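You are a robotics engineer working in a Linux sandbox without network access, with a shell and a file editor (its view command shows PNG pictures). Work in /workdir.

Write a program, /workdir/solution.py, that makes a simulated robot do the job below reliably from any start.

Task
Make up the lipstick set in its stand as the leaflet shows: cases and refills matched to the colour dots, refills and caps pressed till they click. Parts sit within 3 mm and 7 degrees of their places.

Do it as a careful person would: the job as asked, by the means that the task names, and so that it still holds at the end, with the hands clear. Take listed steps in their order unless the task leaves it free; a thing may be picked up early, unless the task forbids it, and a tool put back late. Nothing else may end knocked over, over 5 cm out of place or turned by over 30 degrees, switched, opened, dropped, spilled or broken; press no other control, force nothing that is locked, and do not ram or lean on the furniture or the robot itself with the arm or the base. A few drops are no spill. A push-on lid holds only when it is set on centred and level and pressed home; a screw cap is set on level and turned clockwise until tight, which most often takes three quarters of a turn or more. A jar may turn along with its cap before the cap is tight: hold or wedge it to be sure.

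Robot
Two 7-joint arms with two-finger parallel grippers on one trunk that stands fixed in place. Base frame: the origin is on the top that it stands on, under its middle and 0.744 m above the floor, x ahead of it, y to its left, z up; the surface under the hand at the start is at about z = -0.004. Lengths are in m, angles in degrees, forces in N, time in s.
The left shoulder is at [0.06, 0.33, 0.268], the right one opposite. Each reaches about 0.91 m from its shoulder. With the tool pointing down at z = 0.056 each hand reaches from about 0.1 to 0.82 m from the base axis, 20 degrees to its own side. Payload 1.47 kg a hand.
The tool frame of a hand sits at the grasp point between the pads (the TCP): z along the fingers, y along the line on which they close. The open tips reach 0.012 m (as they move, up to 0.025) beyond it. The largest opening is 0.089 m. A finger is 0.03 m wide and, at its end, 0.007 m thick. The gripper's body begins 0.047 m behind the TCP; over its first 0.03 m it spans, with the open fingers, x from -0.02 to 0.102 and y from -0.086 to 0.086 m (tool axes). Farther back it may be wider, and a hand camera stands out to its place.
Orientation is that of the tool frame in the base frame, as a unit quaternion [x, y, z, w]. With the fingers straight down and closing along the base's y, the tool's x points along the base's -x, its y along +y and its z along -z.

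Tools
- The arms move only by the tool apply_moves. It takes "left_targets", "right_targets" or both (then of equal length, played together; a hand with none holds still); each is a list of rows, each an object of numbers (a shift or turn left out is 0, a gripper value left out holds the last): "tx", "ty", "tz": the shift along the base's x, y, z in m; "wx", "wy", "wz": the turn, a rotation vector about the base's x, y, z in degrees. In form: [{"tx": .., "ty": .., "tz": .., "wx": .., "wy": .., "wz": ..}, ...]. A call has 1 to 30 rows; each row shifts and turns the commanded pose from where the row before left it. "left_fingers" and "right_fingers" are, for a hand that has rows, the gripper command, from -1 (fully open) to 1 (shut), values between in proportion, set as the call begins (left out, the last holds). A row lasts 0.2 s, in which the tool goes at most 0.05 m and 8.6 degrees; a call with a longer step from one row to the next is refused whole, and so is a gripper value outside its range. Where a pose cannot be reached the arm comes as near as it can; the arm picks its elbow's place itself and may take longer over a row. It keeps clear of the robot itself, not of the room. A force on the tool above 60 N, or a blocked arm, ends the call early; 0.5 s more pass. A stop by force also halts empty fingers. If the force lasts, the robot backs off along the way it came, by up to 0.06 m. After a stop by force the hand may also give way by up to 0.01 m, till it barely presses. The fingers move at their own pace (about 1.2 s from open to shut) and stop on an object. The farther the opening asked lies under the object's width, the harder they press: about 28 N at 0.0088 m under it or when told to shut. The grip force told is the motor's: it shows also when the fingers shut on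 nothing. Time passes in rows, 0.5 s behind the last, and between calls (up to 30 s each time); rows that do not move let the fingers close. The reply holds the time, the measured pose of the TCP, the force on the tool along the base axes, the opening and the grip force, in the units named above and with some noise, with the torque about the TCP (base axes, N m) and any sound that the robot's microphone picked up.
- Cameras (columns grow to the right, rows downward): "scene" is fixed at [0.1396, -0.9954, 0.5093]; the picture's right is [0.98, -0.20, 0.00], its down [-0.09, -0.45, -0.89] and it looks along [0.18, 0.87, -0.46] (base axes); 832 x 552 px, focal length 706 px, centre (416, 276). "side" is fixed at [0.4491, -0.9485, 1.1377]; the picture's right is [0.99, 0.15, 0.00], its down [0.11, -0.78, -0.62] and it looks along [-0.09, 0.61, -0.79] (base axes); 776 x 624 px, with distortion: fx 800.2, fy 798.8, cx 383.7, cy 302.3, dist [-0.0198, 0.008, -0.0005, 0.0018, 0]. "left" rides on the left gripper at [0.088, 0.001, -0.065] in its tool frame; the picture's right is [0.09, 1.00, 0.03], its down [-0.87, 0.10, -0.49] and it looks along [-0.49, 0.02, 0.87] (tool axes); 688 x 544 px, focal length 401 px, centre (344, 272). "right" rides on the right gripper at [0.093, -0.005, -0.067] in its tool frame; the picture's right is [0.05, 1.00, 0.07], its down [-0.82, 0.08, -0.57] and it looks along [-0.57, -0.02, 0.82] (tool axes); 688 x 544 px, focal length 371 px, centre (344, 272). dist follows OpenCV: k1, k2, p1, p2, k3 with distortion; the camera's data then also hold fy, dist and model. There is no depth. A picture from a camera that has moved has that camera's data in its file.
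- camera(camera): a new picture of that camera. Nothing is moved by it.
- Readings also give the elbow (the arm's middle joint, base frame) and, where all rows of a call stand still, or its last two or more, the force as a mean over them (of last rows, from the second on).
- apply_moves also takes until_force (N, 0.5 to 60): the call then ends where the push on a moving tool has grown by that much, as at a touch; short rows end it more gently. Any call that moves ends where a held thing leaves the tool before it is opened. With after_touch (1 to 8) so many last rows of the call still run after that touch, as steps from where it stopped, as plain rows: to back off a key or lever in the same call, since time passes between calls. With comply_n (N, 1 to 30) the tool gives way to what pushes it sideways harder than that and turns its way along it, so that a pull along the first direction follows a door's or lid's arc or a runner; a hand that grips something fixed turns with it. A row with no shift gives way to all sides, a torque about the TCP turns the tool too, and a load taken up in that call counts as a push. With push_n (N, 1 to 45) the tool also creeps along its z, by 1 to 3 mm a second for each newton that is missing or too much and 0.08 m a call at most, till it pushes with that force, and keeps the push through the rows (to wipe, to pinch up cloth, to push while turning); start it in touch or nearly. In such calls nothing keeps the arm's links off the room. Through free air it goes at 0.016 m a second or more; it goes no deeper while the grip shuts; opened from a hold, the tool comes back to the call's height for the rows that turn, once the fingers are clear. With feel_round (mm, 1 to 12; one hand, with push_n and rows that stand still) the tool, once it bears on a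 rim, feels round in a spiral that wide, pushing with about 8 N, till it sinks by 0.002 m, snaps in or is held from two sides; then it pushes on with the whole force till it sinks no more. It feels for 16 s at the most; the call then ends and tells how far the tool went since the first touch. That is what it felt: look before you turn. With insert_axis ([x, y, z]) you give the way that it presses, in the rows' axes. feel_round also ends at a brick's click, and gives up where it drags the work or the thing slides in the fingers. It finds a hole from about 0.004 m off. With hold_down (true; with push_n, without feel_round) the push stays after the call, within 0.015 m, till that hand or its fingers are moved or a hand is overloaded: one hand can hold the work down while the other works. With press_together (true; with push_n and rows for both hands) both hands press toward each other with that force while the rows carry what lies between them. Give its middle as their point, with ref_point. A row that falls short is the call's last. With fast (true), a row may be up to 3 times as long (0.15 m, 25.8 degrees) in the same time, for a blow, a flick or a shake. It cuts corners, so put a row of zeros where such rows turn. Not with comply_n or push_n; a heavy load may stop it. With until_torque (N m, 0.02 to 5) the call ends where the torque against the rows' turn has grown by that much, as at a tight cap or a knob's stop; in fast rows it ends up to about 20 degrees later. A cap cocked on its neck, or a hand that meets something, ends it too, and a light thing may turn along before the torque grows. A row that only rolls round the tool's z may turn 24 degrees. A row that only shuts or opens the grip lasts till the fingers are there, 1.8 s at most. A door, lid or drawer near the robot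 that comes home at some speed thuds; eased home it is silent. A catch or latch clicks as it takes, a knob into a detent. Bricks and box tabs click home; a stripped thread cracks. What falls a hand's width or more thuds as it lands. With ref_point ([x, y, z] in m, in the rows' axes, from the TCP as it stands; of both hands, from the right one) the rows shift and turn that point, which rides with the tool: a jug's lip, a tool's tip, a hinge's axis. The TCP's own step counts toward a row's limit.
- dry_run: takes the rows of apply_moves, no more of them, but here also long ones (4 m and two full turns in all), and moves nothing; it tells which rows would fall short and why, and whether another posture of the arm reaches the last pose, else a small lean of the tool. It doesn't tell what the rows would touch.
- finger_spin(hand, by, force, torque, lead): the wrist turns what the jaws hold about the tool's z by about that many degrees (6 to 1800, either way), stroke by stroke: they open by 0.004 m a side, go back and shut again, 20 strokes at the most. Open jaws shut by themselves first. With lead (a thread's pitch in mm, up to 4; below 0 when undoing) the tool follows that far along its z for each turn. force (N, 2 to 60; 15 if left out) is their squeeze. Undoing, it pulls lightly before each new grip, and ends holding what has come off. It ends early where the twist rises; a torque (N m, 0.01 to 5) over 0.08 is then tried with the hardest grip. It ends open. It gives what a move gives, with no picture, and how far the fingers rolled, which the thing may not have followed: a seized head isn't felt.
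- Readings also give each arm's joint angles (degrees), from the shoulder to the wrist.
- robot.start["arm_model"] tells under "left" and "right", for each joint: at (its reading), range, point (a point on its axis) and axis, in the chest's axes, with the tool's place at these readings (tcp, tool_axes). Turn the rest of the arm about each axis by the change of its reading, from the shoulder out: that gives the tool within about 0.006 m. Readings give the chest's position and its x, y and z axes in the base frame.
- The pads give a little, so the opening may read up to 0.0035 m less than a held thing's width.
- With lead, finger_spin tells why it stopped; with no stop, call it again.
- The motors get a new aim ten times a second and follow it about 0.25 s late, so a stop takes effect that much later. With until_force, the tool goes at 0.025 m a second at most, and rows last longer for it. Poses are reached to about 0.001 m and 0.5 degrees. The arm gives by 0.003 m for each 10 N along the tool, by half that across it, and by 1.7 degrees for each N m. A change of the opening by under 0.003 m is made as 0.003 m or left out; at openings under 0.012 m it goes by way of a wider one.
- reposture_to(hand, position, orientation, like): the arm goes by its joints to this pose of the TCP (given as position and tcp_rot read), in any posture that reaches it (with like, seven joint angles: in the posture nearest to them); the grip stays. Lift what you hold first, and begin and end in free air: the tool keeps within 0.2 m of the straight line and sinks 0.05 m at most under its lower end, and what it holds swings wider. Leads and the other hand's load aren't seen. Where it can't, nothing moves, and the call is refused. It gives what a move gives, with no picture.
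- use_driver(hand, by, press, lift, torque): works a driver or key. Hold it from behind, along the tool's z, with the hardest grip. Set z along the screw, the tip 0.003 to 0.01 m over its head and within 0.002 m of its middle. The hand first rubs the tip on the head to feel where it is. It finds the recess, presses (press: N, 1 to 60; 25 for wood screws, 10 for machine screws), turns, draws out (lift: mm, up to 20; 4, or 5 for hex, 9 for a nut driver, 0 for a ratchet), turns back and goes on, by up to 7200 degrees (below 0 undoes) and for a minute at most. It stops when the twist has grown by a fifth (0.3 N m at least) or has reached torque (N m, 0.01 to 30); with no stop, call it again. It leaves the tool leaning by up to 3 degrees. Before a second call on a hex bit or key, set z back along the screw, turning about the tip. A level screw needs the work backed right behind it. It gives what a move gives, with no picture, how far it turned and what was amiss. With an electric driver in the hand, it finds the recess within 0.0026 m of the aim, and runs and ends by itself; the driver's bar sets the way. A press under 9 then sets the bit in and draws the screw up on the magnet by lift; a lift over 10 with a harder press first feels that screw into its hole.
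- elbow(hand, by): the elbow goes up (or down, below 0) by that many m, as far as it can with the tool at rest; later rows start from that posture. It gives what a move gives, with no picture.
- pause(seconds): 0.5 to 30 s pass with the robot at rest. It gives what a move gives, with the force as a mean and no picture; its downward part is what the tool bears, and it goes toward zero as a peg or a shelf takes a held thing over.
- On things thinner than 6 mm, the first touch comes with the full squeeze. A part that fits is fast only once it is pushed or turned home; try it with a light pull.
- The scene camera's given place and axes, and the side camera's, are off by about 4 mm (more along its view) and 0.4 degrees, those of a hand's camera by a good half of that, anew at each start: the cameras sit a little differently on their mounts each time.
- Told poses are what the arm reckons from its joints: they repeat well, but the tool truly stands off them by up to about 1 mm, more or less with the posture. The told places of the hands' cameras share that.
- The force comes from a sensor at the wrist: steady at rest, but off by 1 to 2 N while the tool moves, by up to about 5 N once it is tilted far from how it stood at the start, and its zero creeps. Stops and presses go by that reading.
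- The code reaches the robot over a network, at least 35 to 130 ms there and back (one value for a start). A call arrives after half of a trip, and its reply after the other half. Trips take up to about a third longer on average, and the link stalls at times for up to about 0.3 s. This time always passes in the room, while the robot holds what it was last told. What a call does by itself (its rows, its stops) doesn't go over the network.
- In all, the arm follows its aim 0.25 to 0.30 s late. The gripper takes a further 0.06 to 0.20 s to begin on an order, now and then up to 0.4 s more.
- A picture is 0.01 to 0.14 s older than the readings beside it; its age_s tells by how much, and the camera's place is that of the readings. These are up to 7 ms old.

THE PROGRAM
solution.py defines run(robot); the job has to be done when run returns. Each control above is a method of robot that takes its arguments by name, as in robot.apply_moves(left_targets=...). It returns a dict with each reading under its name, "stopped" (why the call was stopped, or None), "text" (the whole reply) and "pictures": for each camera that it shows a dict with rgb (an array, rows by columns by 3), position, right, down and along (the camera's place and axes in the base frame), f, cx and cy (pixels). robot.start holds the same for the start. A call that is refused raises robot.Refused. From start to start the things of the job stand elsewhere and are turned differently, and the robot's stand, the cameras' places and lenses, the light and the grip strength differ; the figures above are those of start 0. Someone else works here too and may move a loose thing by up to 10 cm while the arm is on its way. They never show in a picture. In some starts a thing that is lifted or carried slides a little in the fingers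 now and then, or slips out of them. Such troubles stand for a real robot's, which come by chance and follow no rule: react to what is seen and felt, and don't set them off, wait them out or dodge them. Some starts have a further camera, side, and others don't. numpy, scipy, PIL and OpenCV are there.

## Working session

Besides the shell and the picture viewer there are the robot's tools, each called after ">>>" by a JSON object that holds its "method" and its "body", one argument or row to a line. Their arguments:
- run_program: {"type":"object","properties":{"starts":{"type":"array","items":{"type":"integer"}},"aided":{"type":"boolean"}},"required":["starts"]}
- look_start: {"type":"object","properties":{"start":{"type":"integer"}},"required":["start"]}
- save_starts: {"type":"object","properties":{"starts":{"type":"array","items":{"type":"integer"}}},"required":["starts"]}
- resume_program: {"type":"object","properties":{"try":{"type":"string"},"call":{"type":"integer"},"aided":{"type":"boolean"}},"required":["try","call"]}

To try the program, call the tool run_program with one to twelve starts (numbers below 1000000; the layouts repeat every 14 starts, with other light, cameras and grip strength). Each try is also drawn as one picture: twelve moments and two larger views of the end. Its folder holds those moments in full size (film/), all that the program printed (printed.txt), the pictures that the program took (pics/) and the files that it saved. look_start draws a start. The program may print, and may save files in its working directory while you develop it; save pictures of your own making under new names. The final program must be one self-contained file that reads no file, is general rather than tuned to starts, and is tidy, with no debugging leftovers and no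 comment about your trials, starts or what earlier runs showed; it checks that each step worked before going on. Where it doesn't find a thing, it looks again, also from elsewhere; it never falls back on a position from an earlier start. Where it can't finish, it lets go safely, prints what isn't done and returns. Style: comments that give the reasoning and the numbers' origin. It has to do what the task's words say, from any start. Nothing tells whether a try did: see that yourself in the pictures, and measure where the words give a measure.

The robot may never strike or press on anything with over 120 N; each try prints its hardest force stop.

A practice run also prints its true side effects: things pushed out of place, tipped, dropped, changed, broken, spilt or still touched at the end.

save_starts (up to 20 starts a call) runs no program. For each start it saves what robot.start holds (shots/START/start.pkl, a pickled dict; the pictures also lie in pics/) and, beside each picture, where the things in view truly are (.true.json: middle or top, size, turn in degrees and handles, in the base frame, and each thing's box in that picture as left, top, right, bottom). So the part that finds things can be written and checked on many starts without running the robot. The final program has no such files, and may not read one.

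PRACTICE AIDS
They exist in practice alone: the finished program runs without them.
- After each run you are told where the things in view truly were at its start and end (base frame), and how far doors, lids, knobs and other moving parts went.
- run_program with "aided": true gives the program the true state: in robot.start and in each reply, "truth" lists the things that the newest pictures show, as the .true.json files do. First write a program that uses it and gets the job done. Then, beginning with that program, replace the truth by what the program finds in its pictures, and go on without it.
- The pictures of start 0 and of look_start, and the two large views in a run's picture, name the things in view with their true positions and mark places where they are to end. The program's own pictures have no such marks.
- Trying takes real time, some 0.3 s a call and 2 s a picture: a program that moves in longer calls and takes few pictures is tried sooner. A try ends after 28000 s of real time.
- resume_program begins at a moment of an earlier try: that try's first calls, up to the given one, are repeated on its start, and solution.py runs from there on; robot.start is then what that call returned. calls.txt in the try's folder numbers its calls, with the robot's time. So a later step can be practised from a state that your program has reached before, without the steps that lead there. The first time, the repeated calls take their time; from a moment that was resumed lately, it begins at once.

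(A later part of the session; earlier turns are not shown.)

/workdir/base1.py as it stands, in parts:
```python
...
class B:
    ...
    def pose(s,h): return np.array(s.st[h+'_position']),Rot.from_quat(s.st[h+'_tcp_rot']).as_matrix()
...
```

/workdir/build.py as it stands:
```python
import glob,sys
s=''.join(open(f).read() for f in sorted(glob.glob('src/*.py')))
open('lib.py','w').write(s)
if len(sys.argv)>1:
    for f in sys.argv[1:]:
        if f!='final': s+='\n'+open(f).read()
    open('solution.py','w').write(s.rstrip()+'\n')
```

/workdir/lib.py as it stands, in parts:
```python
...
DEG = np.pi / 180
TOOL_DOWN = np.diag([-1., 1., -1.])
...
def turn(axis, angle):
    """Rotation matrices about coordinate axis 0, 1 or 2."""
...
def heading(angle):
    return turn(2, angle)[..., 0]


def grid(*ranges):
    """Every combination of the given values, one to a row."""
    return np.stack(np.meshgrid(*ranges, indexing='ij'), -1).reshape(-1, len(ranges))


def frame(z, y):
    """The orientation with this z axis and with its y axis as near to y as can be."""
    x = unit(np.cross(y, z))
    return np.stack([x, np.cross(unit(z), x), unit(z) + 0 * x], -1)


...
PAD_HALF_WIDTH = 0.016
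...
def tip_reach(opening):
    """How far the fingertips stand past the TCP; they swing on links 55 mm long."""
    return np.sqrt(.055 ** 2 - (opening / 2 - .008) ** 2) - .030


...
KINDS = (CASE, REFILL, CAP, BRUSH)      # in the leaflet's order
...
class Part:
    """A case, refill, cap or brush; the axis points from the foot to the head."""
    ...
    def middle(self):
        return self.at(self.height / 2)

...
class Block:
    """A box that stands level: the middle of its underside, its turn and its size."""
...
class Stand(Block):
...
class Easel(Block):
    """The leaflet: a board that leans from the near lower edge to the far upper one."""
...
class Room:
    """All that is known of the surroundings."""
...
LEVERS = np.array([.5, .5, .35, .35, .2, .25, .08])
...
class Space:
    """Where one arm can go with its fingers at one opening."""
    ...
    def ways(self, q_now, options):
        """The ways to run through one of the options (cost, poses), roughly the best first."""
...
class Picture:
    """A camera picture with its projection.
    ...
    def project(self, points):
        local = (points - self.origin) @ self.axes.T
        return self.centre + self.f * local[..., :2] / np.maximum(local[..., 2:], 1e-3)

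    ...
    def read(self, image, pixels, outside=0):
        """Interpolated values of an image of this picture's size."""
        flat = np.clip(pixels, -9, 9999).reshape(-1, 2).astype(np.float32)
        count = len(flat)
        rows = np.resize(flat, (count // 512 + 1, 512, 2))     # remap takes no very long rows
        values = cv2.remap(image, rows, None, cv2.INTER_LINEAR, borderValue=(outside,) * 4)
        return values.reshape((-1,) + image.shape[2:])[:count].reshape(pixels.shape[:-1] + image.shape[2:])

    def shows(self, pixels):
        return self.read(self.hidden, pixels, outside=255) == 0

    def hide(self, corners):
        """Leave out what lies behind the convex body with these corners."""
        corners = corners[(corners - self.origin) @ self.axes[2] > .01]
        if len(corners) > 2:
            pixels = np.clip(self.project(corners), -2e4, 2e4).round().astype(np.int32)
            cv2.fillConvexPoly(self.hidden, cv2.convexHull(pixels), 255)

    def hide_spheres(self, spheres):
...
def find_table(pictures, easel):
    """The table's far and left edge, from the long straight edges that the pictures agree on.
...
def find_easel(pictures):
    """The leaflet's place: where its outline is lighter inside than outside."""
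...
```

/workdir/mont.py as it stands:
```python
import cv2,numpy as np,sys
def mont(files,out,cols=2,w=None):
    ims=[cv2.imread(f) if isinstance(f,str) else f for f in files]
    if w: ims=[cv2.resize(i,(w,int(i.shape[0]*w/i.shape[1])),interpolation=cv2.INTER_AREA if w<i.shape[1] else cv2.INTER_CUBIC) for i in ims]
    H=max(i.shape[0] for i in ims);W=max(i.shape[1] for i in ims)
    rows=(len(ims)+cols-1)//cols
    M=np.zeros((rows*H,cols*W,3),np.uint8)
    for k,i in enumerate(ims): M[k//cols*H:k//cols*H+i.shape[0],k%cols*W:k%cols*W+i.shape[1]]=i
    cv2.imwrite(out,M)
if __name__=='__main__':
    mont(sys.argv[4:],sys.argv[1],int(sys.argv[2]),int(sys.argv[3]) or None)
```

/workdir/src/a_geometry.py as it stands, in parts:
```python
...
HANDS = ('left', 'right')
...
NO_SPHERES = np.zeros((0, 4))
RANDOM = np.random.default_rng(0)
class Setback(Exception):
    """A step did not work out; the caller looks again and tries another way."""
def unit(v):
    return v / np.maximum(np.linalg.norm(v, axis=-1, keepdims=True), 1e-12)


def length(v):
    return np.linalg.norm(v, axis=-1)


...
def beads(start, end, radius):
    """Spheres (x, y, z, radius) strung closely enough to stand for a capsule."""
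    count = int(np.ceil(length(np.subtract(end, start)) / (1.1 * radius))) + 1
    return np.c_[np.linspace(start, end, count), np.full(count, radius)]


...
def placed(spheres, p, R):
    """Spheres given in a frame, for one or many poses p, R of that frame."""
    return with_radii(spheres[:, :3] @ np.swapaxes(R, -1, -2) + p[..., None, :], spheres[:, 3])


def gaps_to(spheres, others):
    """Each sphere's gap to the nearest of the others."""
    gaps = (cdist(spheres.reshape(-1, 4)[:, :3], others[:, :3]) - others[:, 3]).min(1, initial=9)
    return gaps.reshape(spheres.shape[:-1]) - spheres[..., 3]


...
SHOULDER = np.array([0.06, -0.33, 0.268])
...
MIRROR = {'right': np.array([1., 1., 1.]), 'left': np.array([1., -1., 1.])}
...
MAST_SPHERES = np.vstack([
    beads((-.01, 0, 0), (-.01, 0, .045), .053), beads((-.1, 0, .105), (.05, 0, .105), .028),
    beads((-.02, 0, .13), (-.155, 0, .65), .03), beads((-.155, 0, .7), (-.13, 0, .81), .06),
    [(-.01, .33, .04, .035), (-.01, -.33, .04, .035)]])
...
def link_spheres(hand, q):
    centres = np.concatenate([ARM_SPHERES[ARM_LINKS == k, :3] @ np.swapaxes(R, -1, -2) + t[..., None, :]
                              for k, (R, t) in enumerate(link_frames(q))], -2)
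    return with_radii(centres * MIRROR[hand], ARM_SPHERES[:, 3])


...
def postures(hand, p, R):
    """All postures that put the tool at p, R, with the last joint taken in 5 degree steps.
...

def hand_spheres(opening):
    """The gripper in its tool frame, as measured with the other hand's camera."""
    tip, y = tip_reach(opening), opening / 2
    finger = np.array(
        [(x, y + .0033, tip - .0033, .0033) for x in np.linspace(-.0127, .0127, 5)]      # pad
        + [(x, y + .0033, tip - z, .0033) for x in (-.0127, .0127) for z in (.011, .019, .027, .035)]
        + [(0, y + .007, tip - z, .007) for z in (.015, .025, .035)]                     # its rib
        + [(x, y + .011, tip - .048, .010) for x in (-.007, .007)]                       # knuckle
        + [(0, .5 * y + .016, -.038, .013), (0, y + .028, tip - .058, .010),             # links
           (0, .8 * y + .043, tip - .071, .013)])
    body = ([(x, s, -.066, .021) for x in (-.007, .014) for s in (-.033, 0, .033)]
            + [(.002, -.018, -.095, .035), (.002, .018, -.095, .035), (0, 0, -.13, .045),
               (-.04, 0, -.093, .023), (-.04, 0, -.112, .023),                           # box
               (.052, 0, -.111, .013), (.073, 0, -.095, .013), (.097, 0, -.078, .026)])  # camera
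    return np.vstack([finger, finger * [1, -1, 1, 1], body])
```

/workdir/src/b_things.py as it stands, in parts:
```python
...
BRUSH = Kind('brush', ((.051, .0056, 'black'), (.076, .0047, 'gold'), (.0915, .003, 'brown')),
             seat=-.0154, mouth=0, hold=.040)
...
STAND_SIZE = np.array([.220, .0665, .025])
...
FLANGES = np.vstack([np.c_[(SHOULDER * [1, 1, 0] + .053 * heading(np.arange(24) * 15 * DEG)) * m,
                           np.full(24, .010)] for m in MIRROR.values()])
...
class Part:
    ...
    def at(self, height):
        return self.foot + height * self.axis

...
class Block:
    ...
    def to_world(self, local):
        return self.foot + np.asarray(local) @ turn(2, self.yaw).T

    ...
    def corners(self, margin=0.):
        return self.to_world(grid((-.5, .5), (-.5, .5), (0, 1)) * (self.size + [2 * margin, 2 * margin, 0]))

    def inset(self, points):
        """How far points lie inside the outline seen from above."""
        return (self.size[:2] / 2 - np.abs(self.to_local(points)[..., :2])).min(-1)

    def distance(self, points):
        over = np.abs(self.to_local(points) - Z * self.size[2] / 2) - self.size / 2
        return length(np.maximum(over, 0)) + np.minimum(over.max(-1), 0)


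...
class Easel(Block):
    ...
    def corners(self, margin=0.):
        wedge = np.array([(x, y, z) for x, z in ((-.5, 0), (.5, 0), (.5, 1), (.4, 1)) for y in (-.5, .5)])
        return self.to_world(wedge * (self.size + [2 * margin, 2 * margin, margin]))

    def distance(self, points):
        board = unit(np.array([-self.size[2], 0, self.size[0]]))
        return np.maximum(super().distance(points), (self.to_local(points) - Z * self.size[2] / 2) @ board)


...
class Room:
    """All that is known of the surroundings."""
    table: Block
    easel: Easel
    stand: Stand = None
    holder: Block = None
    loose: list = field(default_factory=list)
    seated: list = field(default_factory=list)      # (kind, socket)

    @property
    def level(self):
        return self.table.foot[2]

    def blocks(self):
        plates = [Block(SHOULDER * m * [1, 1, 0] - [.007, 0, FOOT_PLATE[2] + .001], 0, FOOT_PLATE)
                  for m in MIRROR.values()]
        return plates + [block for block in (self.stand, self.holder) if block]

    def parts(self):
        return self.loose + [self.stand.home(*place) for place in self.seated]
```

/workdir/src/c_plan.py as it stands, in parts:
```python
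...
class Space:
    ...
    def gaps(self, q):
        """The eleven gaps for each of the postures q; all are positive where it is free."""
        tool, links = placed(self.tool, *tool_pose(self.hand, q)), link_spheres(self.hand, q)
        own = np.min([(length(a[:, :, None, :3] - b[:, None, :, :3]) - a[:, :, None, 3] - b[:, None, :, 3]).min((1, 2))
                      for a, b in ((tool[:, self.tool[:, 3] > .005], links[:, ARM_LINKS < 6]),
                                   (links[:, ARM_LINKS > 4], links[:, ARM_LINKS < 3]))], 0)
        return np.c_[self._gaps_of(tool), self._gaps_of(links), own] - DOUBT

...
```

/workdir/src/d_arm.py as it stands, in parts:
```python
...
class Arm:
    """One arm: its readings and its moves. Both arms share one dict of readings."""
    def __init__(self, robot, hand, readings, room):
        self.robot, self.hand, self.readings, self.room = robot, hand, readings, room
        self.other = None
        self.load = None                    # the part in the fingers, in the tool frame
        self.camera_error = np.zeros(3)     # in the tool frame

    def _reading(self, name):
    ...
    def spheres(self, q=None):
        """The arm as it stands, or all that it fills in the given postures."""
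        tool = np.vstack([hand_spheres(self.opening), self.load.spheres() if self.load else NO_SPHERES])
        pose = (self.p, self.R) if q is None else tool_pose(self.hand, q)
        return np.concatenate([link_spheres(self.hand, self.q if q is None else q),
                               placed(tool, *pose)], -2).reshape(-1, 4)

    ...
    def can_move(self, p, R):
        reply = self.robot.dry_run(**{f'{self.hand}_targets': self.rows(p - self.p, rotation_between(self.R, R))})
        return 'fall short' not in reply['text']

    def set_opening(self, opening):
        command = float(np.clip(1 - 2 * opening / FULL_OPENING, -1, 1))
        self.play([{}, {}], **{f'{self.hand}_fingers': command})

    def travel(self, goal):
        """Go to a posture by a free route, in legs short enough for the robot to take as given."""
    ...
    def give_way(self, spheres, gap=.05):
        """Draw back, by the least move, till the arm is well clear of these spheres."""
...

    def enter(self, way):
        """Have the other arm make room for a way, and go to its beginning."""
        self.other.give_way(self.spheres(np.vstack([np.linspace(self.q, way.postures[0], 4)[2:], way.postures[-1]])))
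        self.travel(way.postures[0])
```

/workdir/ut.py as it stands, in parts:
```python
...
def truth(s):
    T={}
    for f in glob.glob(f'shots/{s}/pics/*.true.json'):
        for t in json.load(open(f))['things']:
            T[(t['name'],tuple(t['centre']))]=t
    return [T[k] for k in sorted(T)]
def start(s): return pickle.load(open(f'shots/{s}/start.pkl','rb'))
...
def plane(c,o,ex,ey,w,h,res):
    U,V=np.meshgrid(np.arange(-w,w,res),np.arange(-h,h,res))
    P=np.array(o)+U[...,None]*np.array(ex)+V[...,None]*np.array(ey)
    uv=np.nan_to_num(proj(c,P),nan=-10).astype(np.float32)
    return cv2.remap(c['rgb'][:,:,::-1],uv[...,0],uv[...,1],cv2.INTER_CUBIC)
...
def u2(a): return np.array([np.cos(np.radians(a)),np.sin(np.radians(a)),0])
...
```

```bash
cd /workdir && df -h . | tail -1; ls runs/002_start0/pics | head -4; cat runs/002_start0/pics/$(ls runs/002_start0/pics | grep json | tail -1) | head -c 600; du -sh runs/002_start0/pics
cat > src/h_grasps.py <<'E'
# --------------------------------------------------------------------------- tool poses

LIFT = .065     # a straight lift this long clears everything on the table but the brush


def upright(part):
    return abs(part.axis[2]) > .7


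def grasp(part, yaw, lean, by_foot):
    """The tool pose that takes a loose part; the tool leans in the plane of the pads."""
    if upright(part):
        # A leaning pad takes it near the lower corner, so that this dips by 2.5 mm only.
        tips = part.middle + Z * (part.kind.hold * part.scale - part.height / 2)
        corner = PAD_HALF_WIDTH - .0025 / max(np.sin(abs(lean)), .0025 / PAD_HALF_WIDTH)
    else:
        yaw += np.arctan2(part.axis[1], part.axis[0])
        tips = (part.foot if by_foot else part.middle) - Z * min(part.width / 2 - .002, .006)
        corner = PAD_HALF_WIDTH * (lean != 0)
    R = turn(2, yaw) @ TOOL_DOWN @ turn(1, lean)
    return tips + R @ [np.sign(lean) * corner, 0, -tip_reach(part.width)], R


def grasp_styles(part, by_foot):
    """Cost, yaw and lean of each way to take a part."""
    if upright(part):
        styles = grid(np.arange(0, 360, 15), (0, 15, -15, 30, -30, 45, 60))
    else:
        styles = grid((0, 180), [0] if by_foot else (0, 15, -15, 30, -30, 45, 60))
    return [(abs(lean) / 25, yaw * DEG, lean * DEG) for yaw, lean in styles]


def pose_for(load, foot, axis, across):
    """The tool pose that brings a held part there, with the fingers closing along 'across'."""
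    R = frame(axis, across) @ frame(load.axis, Y).T
    return foot - R @ load.foot, R


def from_above(pose, height=LIFT):
    return [(pose[0] + height * Z, pose[1]), pose]


def held_by_head(part):
    return replace(part, foot=Z * (tip_reach(part.width) + part.kind.hold * part.scale), axis=-Z)


def insertions(stand, load, socket):
    """Options to put a held part in; best with the camera over the dots, where nothing hides them."""
    home = stand.home(load.kind, socket)
    return [(.25 * (1 + np.sin(yaw)) + .5 * (abs(np.sin(yaw)) < .45),
             from_above(pose_for(load, home.foot, Z, -heading(stand.yaw + yaw + 90 * DEG)), max(LIFT, load.height - .005)))
            for yaw in np.arange(0, 360, 15) * DEG]


E
cat > t_feas.py <<'E'
from ut import *
import lib as L,time,sys,os
TB=pickle.load(open('tables.pkl','rb'))
def room_from(T,table):
    sc=[t['size'][0]/.22 for t in T if 'stand' in t['name']]; sc=sc[0] if sc else 1
    z=np.mean([t['foot_top_z'][0] for t in T if 'brush' not in t['name']])
    room=L.Room(table,L.Easel(np.array([.5,.2,z]),0,L.EASEL_SIZE)); table.foot[2]=z
    for t in T:
        c=np.array(t['centre']);n=t['name'];y=np.radians(t['yaw']);f=np.r_[c[:2],z]
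        if 'stand' in n: room.stand=L.Stand(f,y,L.STAND_SIZE*sc)
        elif 'holder' in n: room.holder=L.Block(f,y,np.array(t['size']))
        elif 'leaf' in n: room.easel=L.Easel(f,y+np.pi/2,np.array(t['size'])[[1,0,2]])
        else:
            k=[k for k in L.KINDS if k.name in n][0]; a=L.Z if t['tilt']<45 else u2(t['yaw'])
            P=L.Part(k,c,a,sc); P.foot=c-a*P.height/2
            if k is not L.BRUSH: P.foot[2]=z+(0 if a[2] else P.width/2)
            room.loose.append(P)
    return room
if __name__=='__main__':
  for s in map(int,sys.argv[1:]):
    T={}
    for s2 in (s,s+14):
        for t in truth(s2): T[(t['name'],round(t['centre'][0],2),round(t['centre'][1],2))]=t
    room=room_from(list(T.values()),L.Block(TB[s][0],TB[s][1],L.TABLE_SIZE)); st=start(s); t0=time.time()
    q0={h:np.radians(st[h+'_joint angles']) for h in L.HANDS}
    o=[]
    for P in room.loose:
        r=[]
        for bf in (True,False):
            for h in L.HANDS:
                for play in (.016,.008):
                    S=L.Space(room,h,P.width+play,without=[P.foot])
                    w=next(S.ways(q0[h],[(c,L.from_above(L.grasp(P,y,l,bf))) for c,y,l in L.grasp_styles(P,bf)]),None)
                    if w: r.append(f"{h[0]}{'' if bf else '*'}{'' if play>.01 else 't'}{w.cost:.1f}"+(f"/{np.degrees(np.arccos(-w.poses[0][1][2,2])):.0f}" if w.poses[0][1][2,2]>-.99 else '')); break
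            if r: break
        o.append(P.kind.name[:3]+':'+(','.join(r) or 'NONE'+str(P.middle.round(2)[:2])))
    print(s,' '.join(o),f'{time.time()-t0:.0f}s')
    if room.stand:
        room.seated=[(k,i) for k in L.KINDS[:3] for i in range(4)]; o=[]
        for k,i in [(k,i) for k in (L.REFILL,) for i in range(4)]+[(L.BRUSH,4)]:
            P=room.stand.home(k,i); r=[]
            for h in L.HANDS:
                w=next(L.Space(room,h,P.width+.01,without=[P.foot]).ways(q0[h],L.insertions(room.stand,L.held_by_head(P),i)),None)
                if w: r.append(f'{h[0]}{w.cost:.1f}')
            o.append(','.join(r) or 'NONE')
        print('    ins',o)
E
python build.py; export OMP_NUM_THREADS=1 OPENBLAS_NUM_THREADS=1; (python t_feas.py 0 1 2 3 4 5 6 > /tmp/a.txt 2>&1 & python t_feas.py 7 8 9 10 11 12 13 > /tmp/b.txt 2>&1; wait); cat /tmp/a.txt /tmp/b.txt
```

```text
/dev/vda        252G  1.9G   80G   3% /
000_left.json
000_left.png
000_right.json
000_right.png
{"position": [0.1324, 0.0325, 0.129], "right": [-0.0899, 0.9955, -0.0304], "down": [0.866, 0.0931, 0.4914], "along": [0.4919, 0.0178, -0.8704], "f": 401.0, "cx": 344.0, "cy": 272.0, "age_s": 0.023}14M	runs/002_start0/pics
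0 cap:NONE[0.2  0.04] cap:NONE[0.24 0.22] cap:NONE[ 0.24 -0.31] cap:NONE[0.33 0.03] bru:NONE[ 0.26 -0.54] cas:NONE[0.06 0.2 ] cas:NONE[ 0.1 -0. ] cas:NONE[0.14 0.04] cas:NONE[0.29 0.03] ref:NONE[ 0.13 -0.07] ref:NONE[ 0.3  -0.39] ref:NONE[ 0.36 -0.25] ref:NONE[ 0.41 -0.48] 80s
    ins ['NONE', 'NONE', 'NONE', 'NONE', 'NONE']
1 cap:NONE[0.31 0.43] cap:NONE[0.35 0.01] cap:NONE[0.43 0.39] cap:NONE[0.5  0.36] bru:NONE[ 0.15 -0.16] cas:NONE[0.35 0.52] cas:NONE[0.36 0.32] cas:NONE[0.48 0.53] cas:NONE[0.58 0.4 ] ref:NONE[ 0.13 -0.22] ref:NONE[0.18 0.12] ref:NONE[0.3  0.01] ref:NONE[ 0.31 -0.19] 77s
    ins ['NONE', 'NONE', 'NONE', 'NONE', 'NONE']
2 cap:NONE[0.38 0.23] cap:NONE[0.44 0.3 ] cap:NONE[0.5 0.3] cap:NONE[0.56 0.38] bru:NONE[ 0.2 -0.2] cas:NONE[0.13 0.2 ] cas:NONE[0.32 0.3 ] cas:NONE[0.35 0.26] cas:NONE[0.44 0.53] ref:NONE[ 0.06 -0.09] ref:NONE[ 0.13 -0.04] ref:NONE[ 0.17 -0.11] ref:NONE[ 0.39 -0.07] 86s
    ins ['NONE', 'NONE', 'NONE', 'NONE', 'NONE']
3 cap:NONE[0.22 0.44] cap:NONE[0.36 0.34] cap:NONE[0.44 0.64] cap:NONE[0.52 0.52] bru:NONE[ 0.31 -0.14] cas:NONE[0.22 0.39] cas:NONE[0.31 0.55] cas:NONE[0.39 0.58] cas:NONE[0.42 0.42] ref:NONE[0.15 0.16] ref:NONE[ 0.21 -0.02] ref:NONE[ 0.33 -0.22] ref:NONE[ 0.43 -0.06] 77s
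    ins ['NONE', 'NONE', 'NONE', 'NONE', 'NONE']
4 cap:NONE[0.06 0.22] cap:NONE[0.27 0.16] cap:NONE[ 0.4  -0.03] cap:NONE[0.42 0.04] bru:NONE[ 0.22 -0.43] cas:NONE[0.28 0.32] cas:NONE[0.31 0.22] cas:NONE[0.45 0.13] cas:NONE[0.48 0.04] ref:NONE[ 0.14 -0.12] ref:NONE[ 0.14 -0.25] ref:NONE[ 0.17 -0.29] ref:NONE[ 0.44 -0.31] 84s
    ins ['NONE', 'NONE', 'NONE', 'NONE', 'NONE']
5 cap:NONE[0.24 0.15] cap:NONE[0.3  0.21] cap:NONE[0.42 0.15] cap:NONE[0.42 0.25] bru:NONE[ 0.24 -0.29] cas:NONE[0.18 0.14] cas:NONE[0.2  0.39] cas:NONE[0.32 0.3 ] cas:NONE[0.45 0.39] ref:NONE[ 0.34 -0.35] ref:NONE[ 0.38 -0.32] ref:NONE[ 0.42 -0.18] ref:NONE[ 0.42 -0.25] 68s
    ins ['NONE', 'NONE', 'NONE', 'NONE', 'NONE']
6 cap:NONE[ 0.09 -0.02] cap:NONE[ 0.16 -0.05] cap:NONE[0.21 0.16] bru:NONE[ 0.4  -0.51] cas:NONE[0.24 0.07] cas:NONE[0.29 0.22] cas:NONE[0.36 0.08] cas:NONE[0.39 0.14] ref:NONE[ 0.13 -0.14] ref:NONE[ 0.3  -0.48] ref:NONE[ 0.36 -0.29] ref:NONE[ 0.41 -0.25] 81s
    ins ['NONE', 'NONE', 'NONE', 'NONE', 'NONE']
7 cap:NONE[0.06 0.1 ] cap:NONE[0.26 0.1 ] cap:NONE[ 0.34 -0.02] cap:NONE[0.34 0.08] bru:NONE[ 0.3  -0.49] cas:NONE[0.1  0.17] cas:NONE[ 0.12 -0.11] cas:NONE[0.16 0.03] cas:NONE[0.29 0.15] ref:NONE[ 0.13 -0.26] ref:NONE[ 0.18 -0.28] ref:NONE[ 0.38 -0.33] ref:NONE[ 0.47 -0.4 ] 96s
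    ins ['NONE', 'NONE', 'NONE', 'NONE', 'NONE']
8 cap:NONE[0.15 0.11] cap:NONE[0.23 0.02] cap:NONE[ 0.38 -0.01] cap:NONE[0.41 0.12] bru:NONE[ 0.09 -0.52] cas:NONE[0.08 0.18] cas:NONE[0.26 0.06] cas:NONE[0.33 0.07] cas:NONE[0.4  0.21] ref:NONE[ 0.21 -0.52] ref:NONE[ 0.29 -0.31] ref:NONE[ 0.32 -0.37] ref:NONE[ 0.39 -0.39] 91s
    ins ['NONE', 'NONE', 'NONE', 'NONE', 'NONE']
9 cap:NONE[0.07 0.54] cap:NONE[0.18 0.44] cap:NONE[0.23 0.43] cap:NONE[ 0.27 -0.03] bru:NONE[ 0.13 -0.22] cas:NONE[0.02 0.52] cas:NONE[0.06 0.25] cas:NONE[0.12 0.61] cas:NONE[0.14 0.48] ref:NONE[ 0.18 -0.02] ref:NONE[ 0.31 -0.09] ref:NONE[0.35 0.01] ref:NONE[ 0.37 -0.1 ] 58s
10 cap:NONE[0.09 0.2 ] cap:NONE[0.21 0.07] cap:NONE[0.27 0.19] cap:NONE[0.33 0.03] bru:NONE[ 0.23 -0.54] cas:NONE[0.14 0.01] cas:NONE[ 0.19 -0.04] cas:NONE[0.22 0.01] cas:NONE[0.34 0.24] ref:NONE[ 0.12 -0.19] ref:NONE[ 0.43 -0.02] ref:NONE[ 0.12 -0.26] ref:NONE[ 0.19 -0.32] 91s
    ins ['NONE', 'NONE', 'NONE', 'NONE', 'NONE']
11 cap:NONE[0.31 0.49] cap:NONE[0.34 0.29] cap:NONE[0.52 0.32] bru:NONE[ 0.13 -0.22] cas:NONE[0.3  0.31] cas:NONE[0.35 0.37] cas:NONE[0.39 0.2 ] cas:NONE[0.46 0.5 ] ref:NONE[ 0.22 -0.1 ] ref:NONE[ 0.24 -0.24] ref:NONE[ 0.28 -0.15] ref:NONE[ 0.38 -0.3 ] cap:NONE[0.07 0.44] 75s
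    ins ['NONE', 'NONE', 'NONE', 'NONE', 'NONE']
12 cap:NONE[0.21 0.15] cap:NONE[0.26 0.2 ] cap:NONE[0.26 0.32] cap:NONE[ 0.34 -0.24] bru:NONE[ 0.32 -0.39] cas:NONE[0.08 0.14] cas:NONE[0.14 0.2 ] cas:NONE[0.31 0.15] cas:NONE[0.42 0.2 ] ref:NONE[ 0.1  -0.18] ref:NONE[ 0.16 -0.25] ref:NONE[ 0.18 -0.19] ref:NONE[ 0.43 -0.27] 71s
    ins ['NONE', 'NONE', 'NONE', 'NONE', 'NONE']
13 cap:NONE[0.21 0.13] cap:NONE[0.28 0.3 ] cap:NONE[0.41 0.25] cap:NONE[0.42 0.15] bru:NONE[ 0.36 -0.42] cas:NONE[0.06 0.05] cas:NONE[0.1 0. ] cas:NONE[ 0.23 -0.22] cas:NONE[0.47 0.22] ref:NONE[ 0.15 -0.48] ref:NONE[ 0.19 -0.28] ref:NONE[ 0.3 -0.3] ref:NONE[ 0.47 -0.32] 49s
    ins ['NONE', 'NONE', 'NONE', 'NONE', 'NONE']
```

```bash
cd /workdir && sed -i 's/self._gaps_of(links), own/self._gaps_of(links[:, ARM_LINKS > 0]), own/' src/c_plan.py && python build.py; export OMP_NUM_THREADS=1 OPENBLAS_NUM_THREADS=1; (python t_feas.py 0 1 2 3 4 5 6 > /tmp/a.txt 2>&1 & python t_feas.py 7 8 9 10 11 12 13 > /tmp/b.txt 2>&1; wait); cat /tmp/a.txt /tmp/b.txt
```

```text
0 cap:l*0.6,r*0.4 cap:l1.1,r0.4 cap:l0.5,r1.0 cap:l0.4,r0.4 bru:l4.3/60,r0.5 cas:l1.9/15,r0.6 cas:l2.0/30,r2.0/30 cas:l0.8,r0.5 cas:l0.4,r0.4 ref:l1.0,r1.3 ref:r0.6 ref:l0.4,r0.6 ref:r0.5 3s
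    ins ['l0.4,r0.4', 'l0.4,r0.4', 'l0.4,r0.5', 'l0.4,r0.7', 'l0.4,r0.9']
1 cap:l0.9 cap:l0.9,r0.7 cap:l0.5 cap:l0.4 bru:l0.5,r1.0 cas:l0.7 cas:l0.5,r0.9 cas:l0.3 cas:l0.3 ref:l*0.8,r*1.9/15 ref:l0.9,r0.4 ref:l0.5,r0.4 ref:l0.5,r0.8 4s
    ins ['l0.6,r0.3', 'l0.6,r0.3', 'l0.6,r0.3', 'l0.6,r0.3', 'l0.6,r0.3']
2 cap:l0.5,r0.3 cap:l0.4 cap:l0.4 cap:l0.3 bru:l0.5,r1.0 cas:l1.8,r0.3 cas:l0.6,r0.3 cas:l0.5,r0.3 cas:l0.3 ref:l*1.2/15,r*1.8 ref:l*1.0,r*1.1 ref:l*0.7,r*1.0 ref:l0.5,r0.3 4s
    ins ['l0.9,r0.3', 'l0.7,r0.3', 'l0.6,r0.3', 'l0.5,r0.3', 'l0.5,r0.3']
3 cap:l1.4 cap:l0.7 cap:l0.4 cap:l0.4 bru:l0.6,r0.4 cas:l1.8,r1.0/15 cas:l0.5 cas:l0.4 cas:l0.5,r2.6/45 ref:l1.0,r0.3 ref:l0.7,r0.5 ref:l0.6,r0.7 ref:l0.6,r0.3 4s
    ins ['l0.7,r0.3', 'l0.7,r0.3', 'l0.8,r0.3', 'l0.8,r0.3', 'l0.8,r0.4']
4 cap:l*2.4/30,r*1.8/30 cap:l0.6,r0.3 cap:l1.0,r1.0 cap:l0.6,r0.5 bru:l1.8/30,r0.8 cas:l0.9,r0.4 cas:l0.6,r0.3 cas:l0.4,r0.3 cas:l0.4,r0.3 ref:l0.4,r0.9 ref:l*1.5/15,r*1.9/30 ref:l*0.7,r*1.6 ref:r0.5 4s
    ins ['l0.4,r0.4', 'l0.4,r0.5', 'l0.4,r0.4', 'l0.4,r0.4', 'l0.4,r0.5']
5 cap:l0.7,r0.3 cap:l0.7,r0.3 cap:l0.5,r0.3 cap:l0.5,r0.4 bru:l0.6,r0.9 cas:l0.8,r0.3 cas:l1.6,r1.1/15 cas:l0.6,r0.4 cas:l0.4,r2.0/30 ref:r0.7 ref:r0.5 ref:l0.5,r0.4 ref:l0.6,r0.4 3s
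    ins ['l0.6,r0.3', 'l0.6,r0.3', 'l0.6,r0.3', 'l0.6,r0.4', 'l0.6,r0.5']
6 cap:NONE[ 0.09 -0.02] cap:l0.5,r0.8 cap:l1.1,r0.3 bru:r0.4 cas:l0.4,r0.3 cas:l0.7,r0.3 cas:l0.3,r0.3 cas:l0.3,r0.3 ref:l0.4,r1.1 ref:r0.6 ref:l0.4,r0.6 ref:l0.4,r0.5 3s
    ins ['l0.3,r0.4', 'l0.3,r0.7', 'l0.3,r0.4', 'l0.4,r0.4', 'l0.4,r0.6']
7 cap:l1.0,r0.6 cap:l0.8,r0.6 cap:l0.4,r0.5 cap:l0.4,r0.5 bru:l2.7/45,r0.4 cas:l1.9,r0.6 cas:l0.4,r0.8 cas:l0.6,r0.6 cas:l0.6,r0.5 ref:l1.6,r2.6 ref:l1.5,r2.5 ref:l*1.9/15,r*2.2/15 ref:r0.5 3s
    ins ['l0.4,r0.6', 'l0.4,r0.6', 'l0.4,r0.6', 'l0.4,r0.6', 'l0.4,r0.6']
8 cap:l0.9,r0.5 cap:l0.5,r0.5 cap:l1.3,r1.3 cap:l0.4,r0.4 bru:l3.9/45,r0.9 cas:l1.2,r0.4 cas:l0.4,r0.4 cas:l0.4,r0.4 cas:l0.5,r0.4 ref:r0.8 ref:l0.4,r0.8 ref:r0.6 ref:r0.5 3s
    ins ['l0.4,r0.5', 'l0.4,r0.5', 'l0.4,r0.7', 'l0.4,r1.0', 'l0.5,r1.2']
9 cap:l1.0 cap:l1.4 cap:l1.1 cap:l0.6,r0.5 bru:l0.8,r1.2 cas:l1.0 cas:l2.6/30,r2.6/30 cas:l0.5 cas:l1.5,r2.7/45 ref:l0.7,r0.6 ref:l0.6,r0.6 ref:l0.7,r0.5 ref:l0.6,r0.5 4s
10 cap:l1.9,r0.7 cap:l0.7,r0.6 cap:l0.8,r0.5 cap:l0.4,r0.5 bru:l4.0/60,r0.7 cas:l0.6,r0.9 cas:l0.4,r0.5 cas:l0.5,r0.5 cas:l0.6,r0.5 ref:l0.4,r1.2 ref:l0.3,r0.5 ref:l*3.2/30,r*3.3/30 ref:l0.5,r1.2 3s
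    ins ['l0.3,r0.5', 'l0.3,r0.5', 'l0.3,r0.5', 'l0.4,r0.6', 'l0.4,r0.8']
11 cap:l0.7 cap:l0.6,r0.5 cap:l0.4 bru:l0.7,r1.3 cas:l0.8,r0.3 cas:l0.5,r1.0/15 cas:l0.6,r0.2 cas:l0.3 ref:l0.5,r0.6 ref:l0.6,r1.1 ref:l0.5,r0.6 ref:l0.8,r0.6 cap:l*1.9 3s
    ins ['l0.5,r0.3', 'l0.6,r0.3', 'l0.6,r0.4', 'l0.6,r0.5', 'l0.7,r0.5']
12 cap:l0.9,r0.4 cap:l0.7,r0.4 cap:l1.0,r0.5 cap:l0.4,r0.6 bru:l1.2/15,r0.5 cas:l1.1,r0.4 cas:l1.1,r0.4 cas:l0.5,r0.4 cas:l0.4,r0.4 ref:l0.5,r1.3 ref:l0.4,r1.2 ref:l0.4,r1.0 ref:l0.9,r0.5 3s
    ins ['l0.4,r0.4', 'l0.4,r0.4', 'l0.4,r0.5', 'l0.4,r0.5', 'l0.4,r0.5']
13 cap:l0.7,r0.4 cap:l0.9,r0.4 cap:l0.4,r0.6 cap:l0.6,r0.6 bru:l1.8/30,r0.4 cas:l2.5/15,r1.9/15 cas:l1.8/15,r1.7/15 cas:l0.3,r0.9 cas:l0.4,r0.5 ref:r0.8 ref:l0.4,r1.1 ref:l0.4,r0.6 ref:r1.2 3s
    ins ['l0.3,r0.6', 'l0.3,r0.4', 'l0.3,r0.4', 'l0.4,r0.4', 'l0.4,r0.5']
```

```bash
cd /workdir && python - <<'E'
s=open('src/h_grasps.py').read()
i=s.index('def grasp(part'); j=s.index('def pose_for')
s=s[:i]+'''def grasps(part, lean, height):
    """Options to take a loose part at this height over its foot; the tool leans in the pads' plane."""
    tips = part.at(height)
    if upright(part):
        yaws = np.arange(0, 360, 15) * DEG
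        # A leaning pad takes it near its lower corner, so that this dips by 2.5 mm only.
        corner = PAD_HALF_WIDTH - .0025 / max(np.sin(abs(lean)), .0025 / PAD_HALF_WIDTH)
    else:
        yaws = np.arctan2(part.axis[1], part.axis[0]) + np.array([0, np.pi])
        # The tips reach well past the axis, but stay 2 mm over the table.
        tips = tips - Z * min(part.width / 2 - .002, .006)
        corner = PAD_HALF_WIDTH
    options = []
    for R in turn(2, yaws) @ TOOL_DOWN @ turn(1, lean):
        p = tips + R @ [np.sign(lean) * corner, 0, -tip_reach(part.width)]
        back = Z if part.kind is BRUSH else -R[:, 2]
        options.append((abs(lean) / (25 * DEG), [(p + LIFT * back, R), (p, R)]))
    return options


'''+s[j:]
open('src/h_grasps.py','w').write(s)
s=open('src/d_arm.py').read()
i=s.index('    def enter(self')
s=s[:i]+'''    def enter(self, ways, keep_free=NO_SPHERES):
        """Go to the beginning of the first of these ways that the robot can take, and give that way."""
        failed, trouble = [], Setback(f'no free pose for the {self.hand} arm')
        for way in ways:
            if any(length((way.postures[0] - q) * LEVERS) < .15 for q in failed):
                continue
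            try:
                self.other.give_way(np.vstack([keep_free, self.spheres(np.vstack([
                    .3 * self.q + .7 * way.postures[0], way.postures[[0, -1]]]))]))
                self.travel(way.postures[0])
                if len(way.poses) == 1 or self.can_move(*way.poses[-1]):
                    return way
            except Slipped:
                raise
            except Setback as setback:
                trouble = setback
            failed.append(way.postures[0])
            if len(failed) == 4:
                break
        raise trouble


'''
s=s.replace('''        self.camera_error = np.zeros(3)     # in the tool frame
''','''        shot = readings['pictures'][hand]   # the camera's pose and its error, in the tool frame too
        self.camera_place = (shot['position'] - self.p) @ self.R
        self.camera_axes = np.array([shot['right'], shot['down'], shot['along']]) @ self.R
        self.camera_error = np.zeros(3)
''')
open('src/d_arm.py','w').write(s)
E
python - <<'E'
import numpy as np
exec(open('/workdir/src/a_geometry.py').read())
R=TOOL_DOWN@turn(1,.5); print('lean>0: x axis z-comp',R[2,0])
E
cat > src/g_eyes.py <<'E'
# --------------------------------------------------------------------------- looking

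class Eyes:
    """Takes pictures with the hand cameras and keeps the room up to date with them."""

    def __init__(self, robot, arms, room):
        self.robot, self.arms, self.room = robot, arms, room

    def masked(self, picture):
        picture.hide_spheres(np.vstack([MAST_SPHERES, FLANGES]))
        for arm in self.arms:
            tool = hand_spheres(arm.opening)
            picture.hide_spheres(np.vstack([link_spheres(arm.hand, arm.q), placed(tool[tool[:, 3] > .005], arm.p, arm.R)]))
            for side in (1, -1):
                picture.hide(arm.p + pad_corners(arm.opening) * [1, side, 1] @ arm.R.T)
        return picture

    def picture(self, arm):
        shot = self.robot.camera(camera=arm.hand)['pictures'][arm.hand]
        return self.masked(Picture(shot, arm.R @ arm.camera_error))

    def find_room(self):
        pictures = [self.masked(Picture(self.robot.start['pictures'][name])) for name in ('scene',) + HANDS]
        self.room.easel = find_easel(pictures)
        for picture in pictures:
            picture.hide(self.room.easel.corners(.02))
        self.room.table = find_table(pictures, self.room.easel)

    def views(self, arm, point, distance, slants):
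        """Ways to aim a camera at a point, with nothing of the robot or the leaflet between."""
        options = []
        for slant, bearing, roll in grid(slants, np.arange(0, 360, 45), np.arange(0, 360, 45)) * DEG:
            if slant or not bearing:
                toward = -np.cos(slant) * Z + np.sin(slant) * heading(bearing)
                R = frame(toward, heading(roll)) @ arm.camera_axes
                R = frame(R[:, 2], R[:, 1])
                p = point - distance * toward - R @ arm.camera_place
                options.append((1 + R[2, 2] + .7 * slant + .1 * RANDOM.random(), [(p, R)]))
        for way in Space(self.room, arm.hand, arm.opening, load=arm.load).ways(arm.q, options):
            (p, R), = way.poses
            sight = beads(point + .02 * Z, p + R @ arm.camera_place, .012)
            if (gaps_to(sight, np.vstack([Space(self.room, arm.hand, 0).robot, link_spheres(arm.hand, way.postures[0])])).min() > 0
                    and self.room.easel.distance(sight[:, :3]).min() > 0):
                yield way

    def look_at(self, point, distance, slants=(0, 25), arms=None):
        """A picture of a point from about that distance, by whichever camera gets there best."""
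        choices = [(arm, list(itertools.islice(self.views(arm, point, distance, slants), 60))) for arm in arms or self.arms]
        arm, ways = min(choices, key=lambda choice: choice[1][0].cost if choice[1] else np.inf)
        arm.enter(ways, keep_free=beads(point, point + distance * Z, distance / 3))
        return self.picture(arm)

    def survey(self, around):
        """Pictures of ever more of the table, working outward from a point."""
        room, step = self.room, .02
        xs, ys = np.arange(-.04, .8, step), np.arange(-.9, .9, step)
        cells = grid(xs, ys, [room.level + .01]).reshape(len(xs), len(ys), 3)
        reach = np.min([length((cells - SHOULDER * m)[..., :2]) for m in MIRROR.values()], 0)
        unseen = ((room.table.inset(cells) > .03) & (room.easel.inset(cells) < 0) & (reach > .06) & (reach < .7)
                  & (length(cells) > .06)) / (1 + (length(cells - around) / .4) ** 2)
        fresh = np.ones(unseen.shape)
        while True:
            gain = ndimage.gaussian_filter(unseen, .1 / step, mode='constant') * fresh * (unseen > 0)
            if gain.max() < 1e-3:
                return
            aim = cells[np.unravel_index(np.argmax(gain), gain.shape)]
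            fresh[length(cells - aim) < .06] = 0
            try:
                # From 0.34 m a pixel is about 1 mm, and the fingers stay over the brush.
                picture = self.look_at(aim, .34)
            except Slipped:
                raise
            except Setback:
                continue
            steep = unit(picture.origin - cells)[..., 2] > np.cos(42 * DEG)
            unseen[ndimage.binary_erosion(picture.shows(picture.project(cells)), border_value=1) & steep] = 0
            yield picture


E
python - <<'E'
s=open('/workdir/src/a_geometry.py').read()
s=s.replace('''def hand_spheres(''','''def pad_corners(opening):
    """The pad on the tool's +y side; it is 32 mm wide, 39 mm long and 6.5 mm thick."""
    return grid((-PAD_HALF_WIDTH, PAD_HALF_WIDTH), (0, .0065), (-.039, 0)) + [0, opening / 2, tip_reach(opening)]


def hand_spheres(''')
open('/workdir/src/a_geometry.py','w').write(s+'\n')
s=open('/workdir/src/b_things.py').read()
s=s.replace("    table: Block\n    easel: Easel\n","    table: Block = None\n    easel: Easel = None\n")
open('/workdir/src/b_things.py','w').write(s)
s=open('/workdir/src/h_grasps.py').read()
s=s.replace("[np.sign(lean) * corner","[-np.sign(lean) * corner")
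open('/workdir/src/h_grasps.py','w').write(s)
E
cat > dev_log.py <<'E'
import pickle,time as _time,traceback
np.set_printoptions(precision=4,suppress=True,linewidth=200)
class Spy:
    """Records every call; pictures are stored as PNG."""
    def __init__(s,robot):
        s.r=robot; s.start=robot.start; s.Refused=robot.Refused; s.f=open('log.pkl','wb'); s.tag=''; s.truth={}; s.n=0; s.txt=open('log.txt','w')
        s.keep('start',{},robot.start)
    def keep(s,name,kw,r):
        d=dict(r)
        d['pictures']={k:dict(v,rgb=cv2.imencode('.png',np.asarray(v['rgb']))[1]) for k,v in (r.get('pictures') or {}).items()}
        pickle.dump((s.n,name,kw,d,s.tag),s.f); s.f.flush()
        if r.get('pictures'):
            for t in r.get('truth') or []: s.truth[(t['name'],tuple(t['centre']))]=t
    def __getattr__(s,name):
        def f(**kw):
            s.n+=1
            try: r=getattr(s.r,name)(**kw)
            except s.Refused as e:
                print(s.n,'REFUSED',name,kw.get('hand'),np.round(kw.get('like',[])),str(e)[:200]); raise
            s.keep(name,kw,r)
            extra=[l[:300] for l in r['text'].split('\n') if not l.startswith(('left_','right_','chest','clock','left joints','right joints','stops so','hardest','truth'))]
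            if name=='reposture_to':
                e=np.array(r[kw['hand']+'_joint angles'])-kw['like']
                if abs(e).max()>8 or r['stopped']: print(s.n,'rp',kw['hand'],np.round(kw['like']),e.round(),r['stopped'])
            if name=='dry_run' and 'fall short' in r['text']: print(s.n,'dry',list(kw),r['text'][:250])
            if 'clock' in r:
                h=kw.get('hand') or ('left' if 'left_targets' in kw else 'right')
                rows=kw.get(h+'_targets',[]); d=np.array([sum(x.get(k,0) for x in rows) for k in('tx','ty','tz')])*1000
                print(s.n,name[:5],h[0],round(r['clock'],1),d.round(1),{k:(round(v,2) if isinstance(v,float) else v) for k,v in kw.items() if k not in('hand','position','like','orientation') and 'targets' not in k},'->',(np.array(r[h+'_position'])*1000).round(1),'F',r[h+'_contact_force'],'w',r[h+'_grip_width'],extra or '',file=s.txt)
            else: print(s.n,name,kw.get('camera',''),s.tag,file=s.txt)
            s.txt.flush()
            return r
        return f
E
cat > dev_collect.py <<'E'
def room_from(room,T):
    sc=[t['size'][0]/.22 for t in T if 'stand' in t['name']]; sc=sc[0] if sc else 1
    z=np.mean([t['foot_top_z'][0] for t in T if 'brush' not in t['name']]); room.table.foot[2]=z; room.loose=[]
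    for t in T:
        c=np.array(t['centre']);n=t['name'];y=np.radians(t['yaw']);f=np.r_[c[:2],z]
        if 'stand' in n: room.stand=Stand(f,y,STAND_SIZE*sc)
        elif 'holder' in n: room.holder=Block(f,y,np.array(t['size']))
        elif 'leaf' in n: room.easel=Easel(f,y+np.pi/2,np.array(t['size'])[[1,0,2]])
        else:
            k=[k for k in KINDS if k.name in n][0]; a=Z if t['tilt']<45 else heading(y)
            P=Part(k,c,a,sc); P.foot=c-a*P.height/2
            if k is not BRUSH: P.foot[2]=z+(0 if a[2] else P.width/2)
            if all(length(P.middle-o.middle)>.005 for o in room.loose): room.loose.append(P)
def run(robot):
    robot=Spy(robot); room=Room(); readings=dict(robot.start); t0=_time.process_time()
    arms=[Arm(robot,h,readings,room) for h in HANDS]; arms[0].other,arms[1].other=arms[1],arms[0]
    eyes=Eyes(robot,arms,room); eyes.find_room()
    robot.tag='survey'; n=0
    for pic in eyes.survey(np.array([.28,0,0])):
        room_from(room,list(robot.truth.values())); n+=1
        if len(room.loose)==13 and room.stand and room.holder and n>=6 or n>15: break
    print('survey',n,len(room.loose),readings['clock'],_time.process_time()-t0)
    robot.tag='stand'
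    for arm in arms:
        for x in (-.06,.06):
            try: eyes.look_at(room.stand.to_world([x,0,.025]),.2,(0,25),[arm])
            except Setback as e: print('stand',e)
    for P in room.loose:
        robot.tag=P.kind.name
        for opts in ([o for l in (0,15,-15,30,-30,45) for o in grasps(P,l*DEG,P.kind.hold)],) if upright(P) else (grasps(P,0,0),[o for l in (0,15,-15,30,-30,45,60) for o in grasps(P,l*DEG,P.height/2)]):
            ch=[(a,list(itertools.islice(Space(room,a.hand,P.width+.016,without=[P.foot]).ways(a.q,opts),12))) for a in arms]
            arm,ways=min(ch,key=lambda c:c[1][0].cost if c[1] else 99)
            if ways: break
        try:
            arm.set_opening(P.width+.016); way=arm.enter(ways); eyes.picture(arm)
        except Setback as e: print('FAIL',P.kind.name,P.middle,e)
    print('end',readings['clock'],_time.process_time()-t0,robot.n)
E
python build.py dev_log.py dev_collect.py
```

```text
lean>0: x axis z-comp 0.479425538604203
```

>>> {"method": "run_program", "body": {
  "starts": [0,9],
  "aided": true
}}

```text
start 0: the program ran to its end; ended at 179 s after 107 calls; force stops 0; side effects: none; picture: runs/014_start0/film.png
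truly, at the start (base frame, m): lipstick case middle [0.288, 0.032, 0.016], turned -119.0 degrees; lipstick case middle [0.145, 0.043, 0.016], turned 52.0 degrees; lipstick case middle [0.101, -0.001, 0.016], turned -143.0 degrees; lipstick case middle [0.057, 0.204, 0.016], turned -54.0 degrees; lip brush middle [0.258, -0.538, 0.046], turned 173.0 degrees; lipstick refill middle [0.355, -0.252, 0.003], turned 49.0 degrees; clear lipstick cap middle [0.242, -0.306, 0.007], turned -134.0 degrees; lipstick refill middle [0.301, -0.387, 0.003], turned 124.0 degrees; clear lipstick cap middle [0.332, 0.03, 0.007], turned 108.0 degrees; lipstick refill middle [0.128, -0.067, 0.003], turned 11.0 degrees; clear lipstick cap middle [0.196, 0.044, 0.007], turned -28.0 degrees; lipstick refill middle [0.41, -0.485, 0.003], turned 111.0 degrees; clear lipstick cap middle [0.235, 0.221, 0.007], turned 83.0 degrees; lipstick stand middle [0.276, -0.145, 0.008], turned -118.0 degrees; lipstick leaflet middle [0.615, -0.142, 0.12], turned -88.0 degrees
truly, at the end (base frame, m): lipstick case middle [0.288, 0.032, 0.016], turned -119.0 degrees; lipstick case middle [0.145, 0.043, 0.016], turned 52.0 degrees; lipstick case middle [0.101, -0.001, 0.016], turned -143.0 degrees; lipstick case middle [0.057, 0.204, 0.016], turned -54.0 degrees; lip brush middle [0.258, -0.538, 0.046], turned 173.0 degrees; lipstick refill middle [0.355, -0.252, 0.003], turned 49.0 degrees; clear lipstick cap middle [0.242, -0.306, 0.007], turned -134.0 degrees; lipstick refill middle [0.301, -0.387, 0.003], turned 124.0 degrees; clear lipstick cap middle [0.332, 0.03, 0.007], turned 108.0 degrees; lipstick refill middle [0.128, -0.067, 0.003], turned 11.0 degrees; clear lipstick cap middle [0.196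, 0.044, 0.007], turned -28.0 degrees; lipstick refill middle [0.41, -0.485, 0.003], turned 111.0 degrees; clear lipstick cap middle [0.235, 0.221, 0.007], turned 83.0 degrees; lipstick stand middle [0.276, -0.145, 0.008], turned -118.0 degrees
12 REFUSED reposture_to right [  84.   14.    5.   97.    9.   73. -135.] it found no way there; nothing moved
13 rp right [  71.    3.   13.  108.   12.  103. -102.] [ 11.   0. -12.  -0.   0.   0.  -1.] None
14 REFUSED reposture_to right [  62.   16.   31.   97.    2.   73. -130.] it found no way there; nothing moved
17 REFUSED reposture_to right [ 109.   15.  -23.   97.   16.   74. -140.] it found no way there; nothing moved
20 REFUSED reposture_to right [ 85.  18.   0.  91.  -5.  80. 135.] it found no way there; nothing moved
23 rp right [  93.   13.  -24.  103.   40.   78. -120.] [-7. -1.  8.  0. -2. -1.  1.] None
survey 6 13 71.2 25.360271005999998
40 rp left [ 96.  -2.  -8.  74. -50.  18. 106.] [-16.  -0.  15.   0.   1.  -0.  -0.] None
102 rp left [ 18.  -1.  28. 100.   2.  38.  74.] [ 9. -0. -9.  0. -1. -0.  0.] None
end 179.1 37.670638034999996 107

start 9: the program ran to its end; ended at 184 s after 119 calls; force stops 0; side effects: none; picture: runs/014_start9/film.png
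truly, at the start (base frame, m): lipstick case middle [0.017, 0.516, 0.021], turned 158.0 degrees; lipstick case middle [0.122, 0.611, 0.021], turned -30.0 degrees; lipstick case middle [0.056, 0.254, 0.021], turned 55.0 degrees; lipstick case middle [0.142, 0.485, 0.021], turned -140.0 degrees; lip brush middle [0.132, -0.225, 0.052], turned -130.0 degrees; lipstick refill middle [0.35, 0.012, 0.006], turned 121.0 degrees; clear lipstick cap middle [0.267, -0.026, 0.011], turned 117.0 degrees; lipstick refill middle [0.372, -0.099, 0.006], turned -90.0 degrees; clear lipstick cap middle [0.07, 0.535, 0.011], turned 145.0 degrees; lipstick refill middle [0.307, -0.092, 0.006], turned 57.0 degrees; clear lipstick cap middle [0.23, 0.427, 0.011], turned -109.0 degrees; lipstick refill middle [0.183, -0.02, 0.006], turned 96.0 degrees; clear lipstick cap middle [0.182, 0.435, 0.011], turned 49.0 degrees
truly, at the end (base frame, m): lipstick case middle [0.017, 0.516, 0.021], turned 158.0 degrees; lipstick case middle [0.122, 0.611, 0.021], turned -30.0 degrees; lipstick case middle [0.056, 0.254, 0.021], turned 55.0 degrees; lipstick case middle [0.142, 0.485, 0.021], turned -140.0 degrees; lip brush middle [0.132, -0.225, 0.052], turned -130.0 degrees; lipstick refill middle [0.35, 0.012, 0.006], turned 121.0 degrees; clear lipstick cap middle [0.267, -0.026, 0.011], turned 117.0 degrees; lipstick refill middle [0.372, -0.099, 0.006], turned -90.0 degrees; clear lipstick cap middle [0.07, 0.535, 0.011], turned 145.0 degrees; lipstick refill middle [0.307, -0.092, 0.006], turned 57.0 degrees; clear lipstick cap middle [0.23, 0.427, 0.011], turned -109.0 degrees; lipstick refill middle [0.183, -0.02, 0.006], turned 96.0 degrees; clear lipstick cap middle [0.182, 0.435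, 0.011], turned 49.0 degrees; refill holder middle [0.109, -0.141, 0.008], turned -75.0 degrees; lipstick stand middle [0.156, 0.121, 0.013], turned -40.0 degrees; lipstick leaflet middle [0.47, 0.273, 0.127], turned -79.0 degrees
survey 6 13 38.2 7.5303655570000005
45 rp left [ 122.  -76.  -44.  103.  129.  -52. -132.] [-5.  5. -5. -1. 11.  4. -8.] None
47 REFUSED reposture_to right [  63.   22.   33.  117.  -35.   36. -121.] it found no way there; nothing moved
49 dry ['right_targets'] right hand would fall short: row 1, 2, 3 (row 1: the arm would meet the other arm; short by 0.018 m and 0.0 degrees; no clear posture reaches the last pose from here)
51 REFUSED reposture_to right [  79.   22.   17.  114.  -29.   39. -109.] it found no way there; nothing moved
FAIL case [0.056  0.254  0.0208] reposture_to was refused: it found no way there; nothing moved
59 rp right [  67.  -72.    9.  114.  -20.   66. -138.] [ -58.   26.  -13.  -40. -120. -149.  137.] None
85 rp left [ 27. -71. -35. 149.  97.  -9. -33.] [-19.  10.   6.   3.  -2.  18.  10.] None
107 rp right [ 69. -61.   4. 100.  12.  36. -54.] [ 46.   3.   1.  -4. -66.  14.  39.] None
end 184.1 17.991346829 119
```

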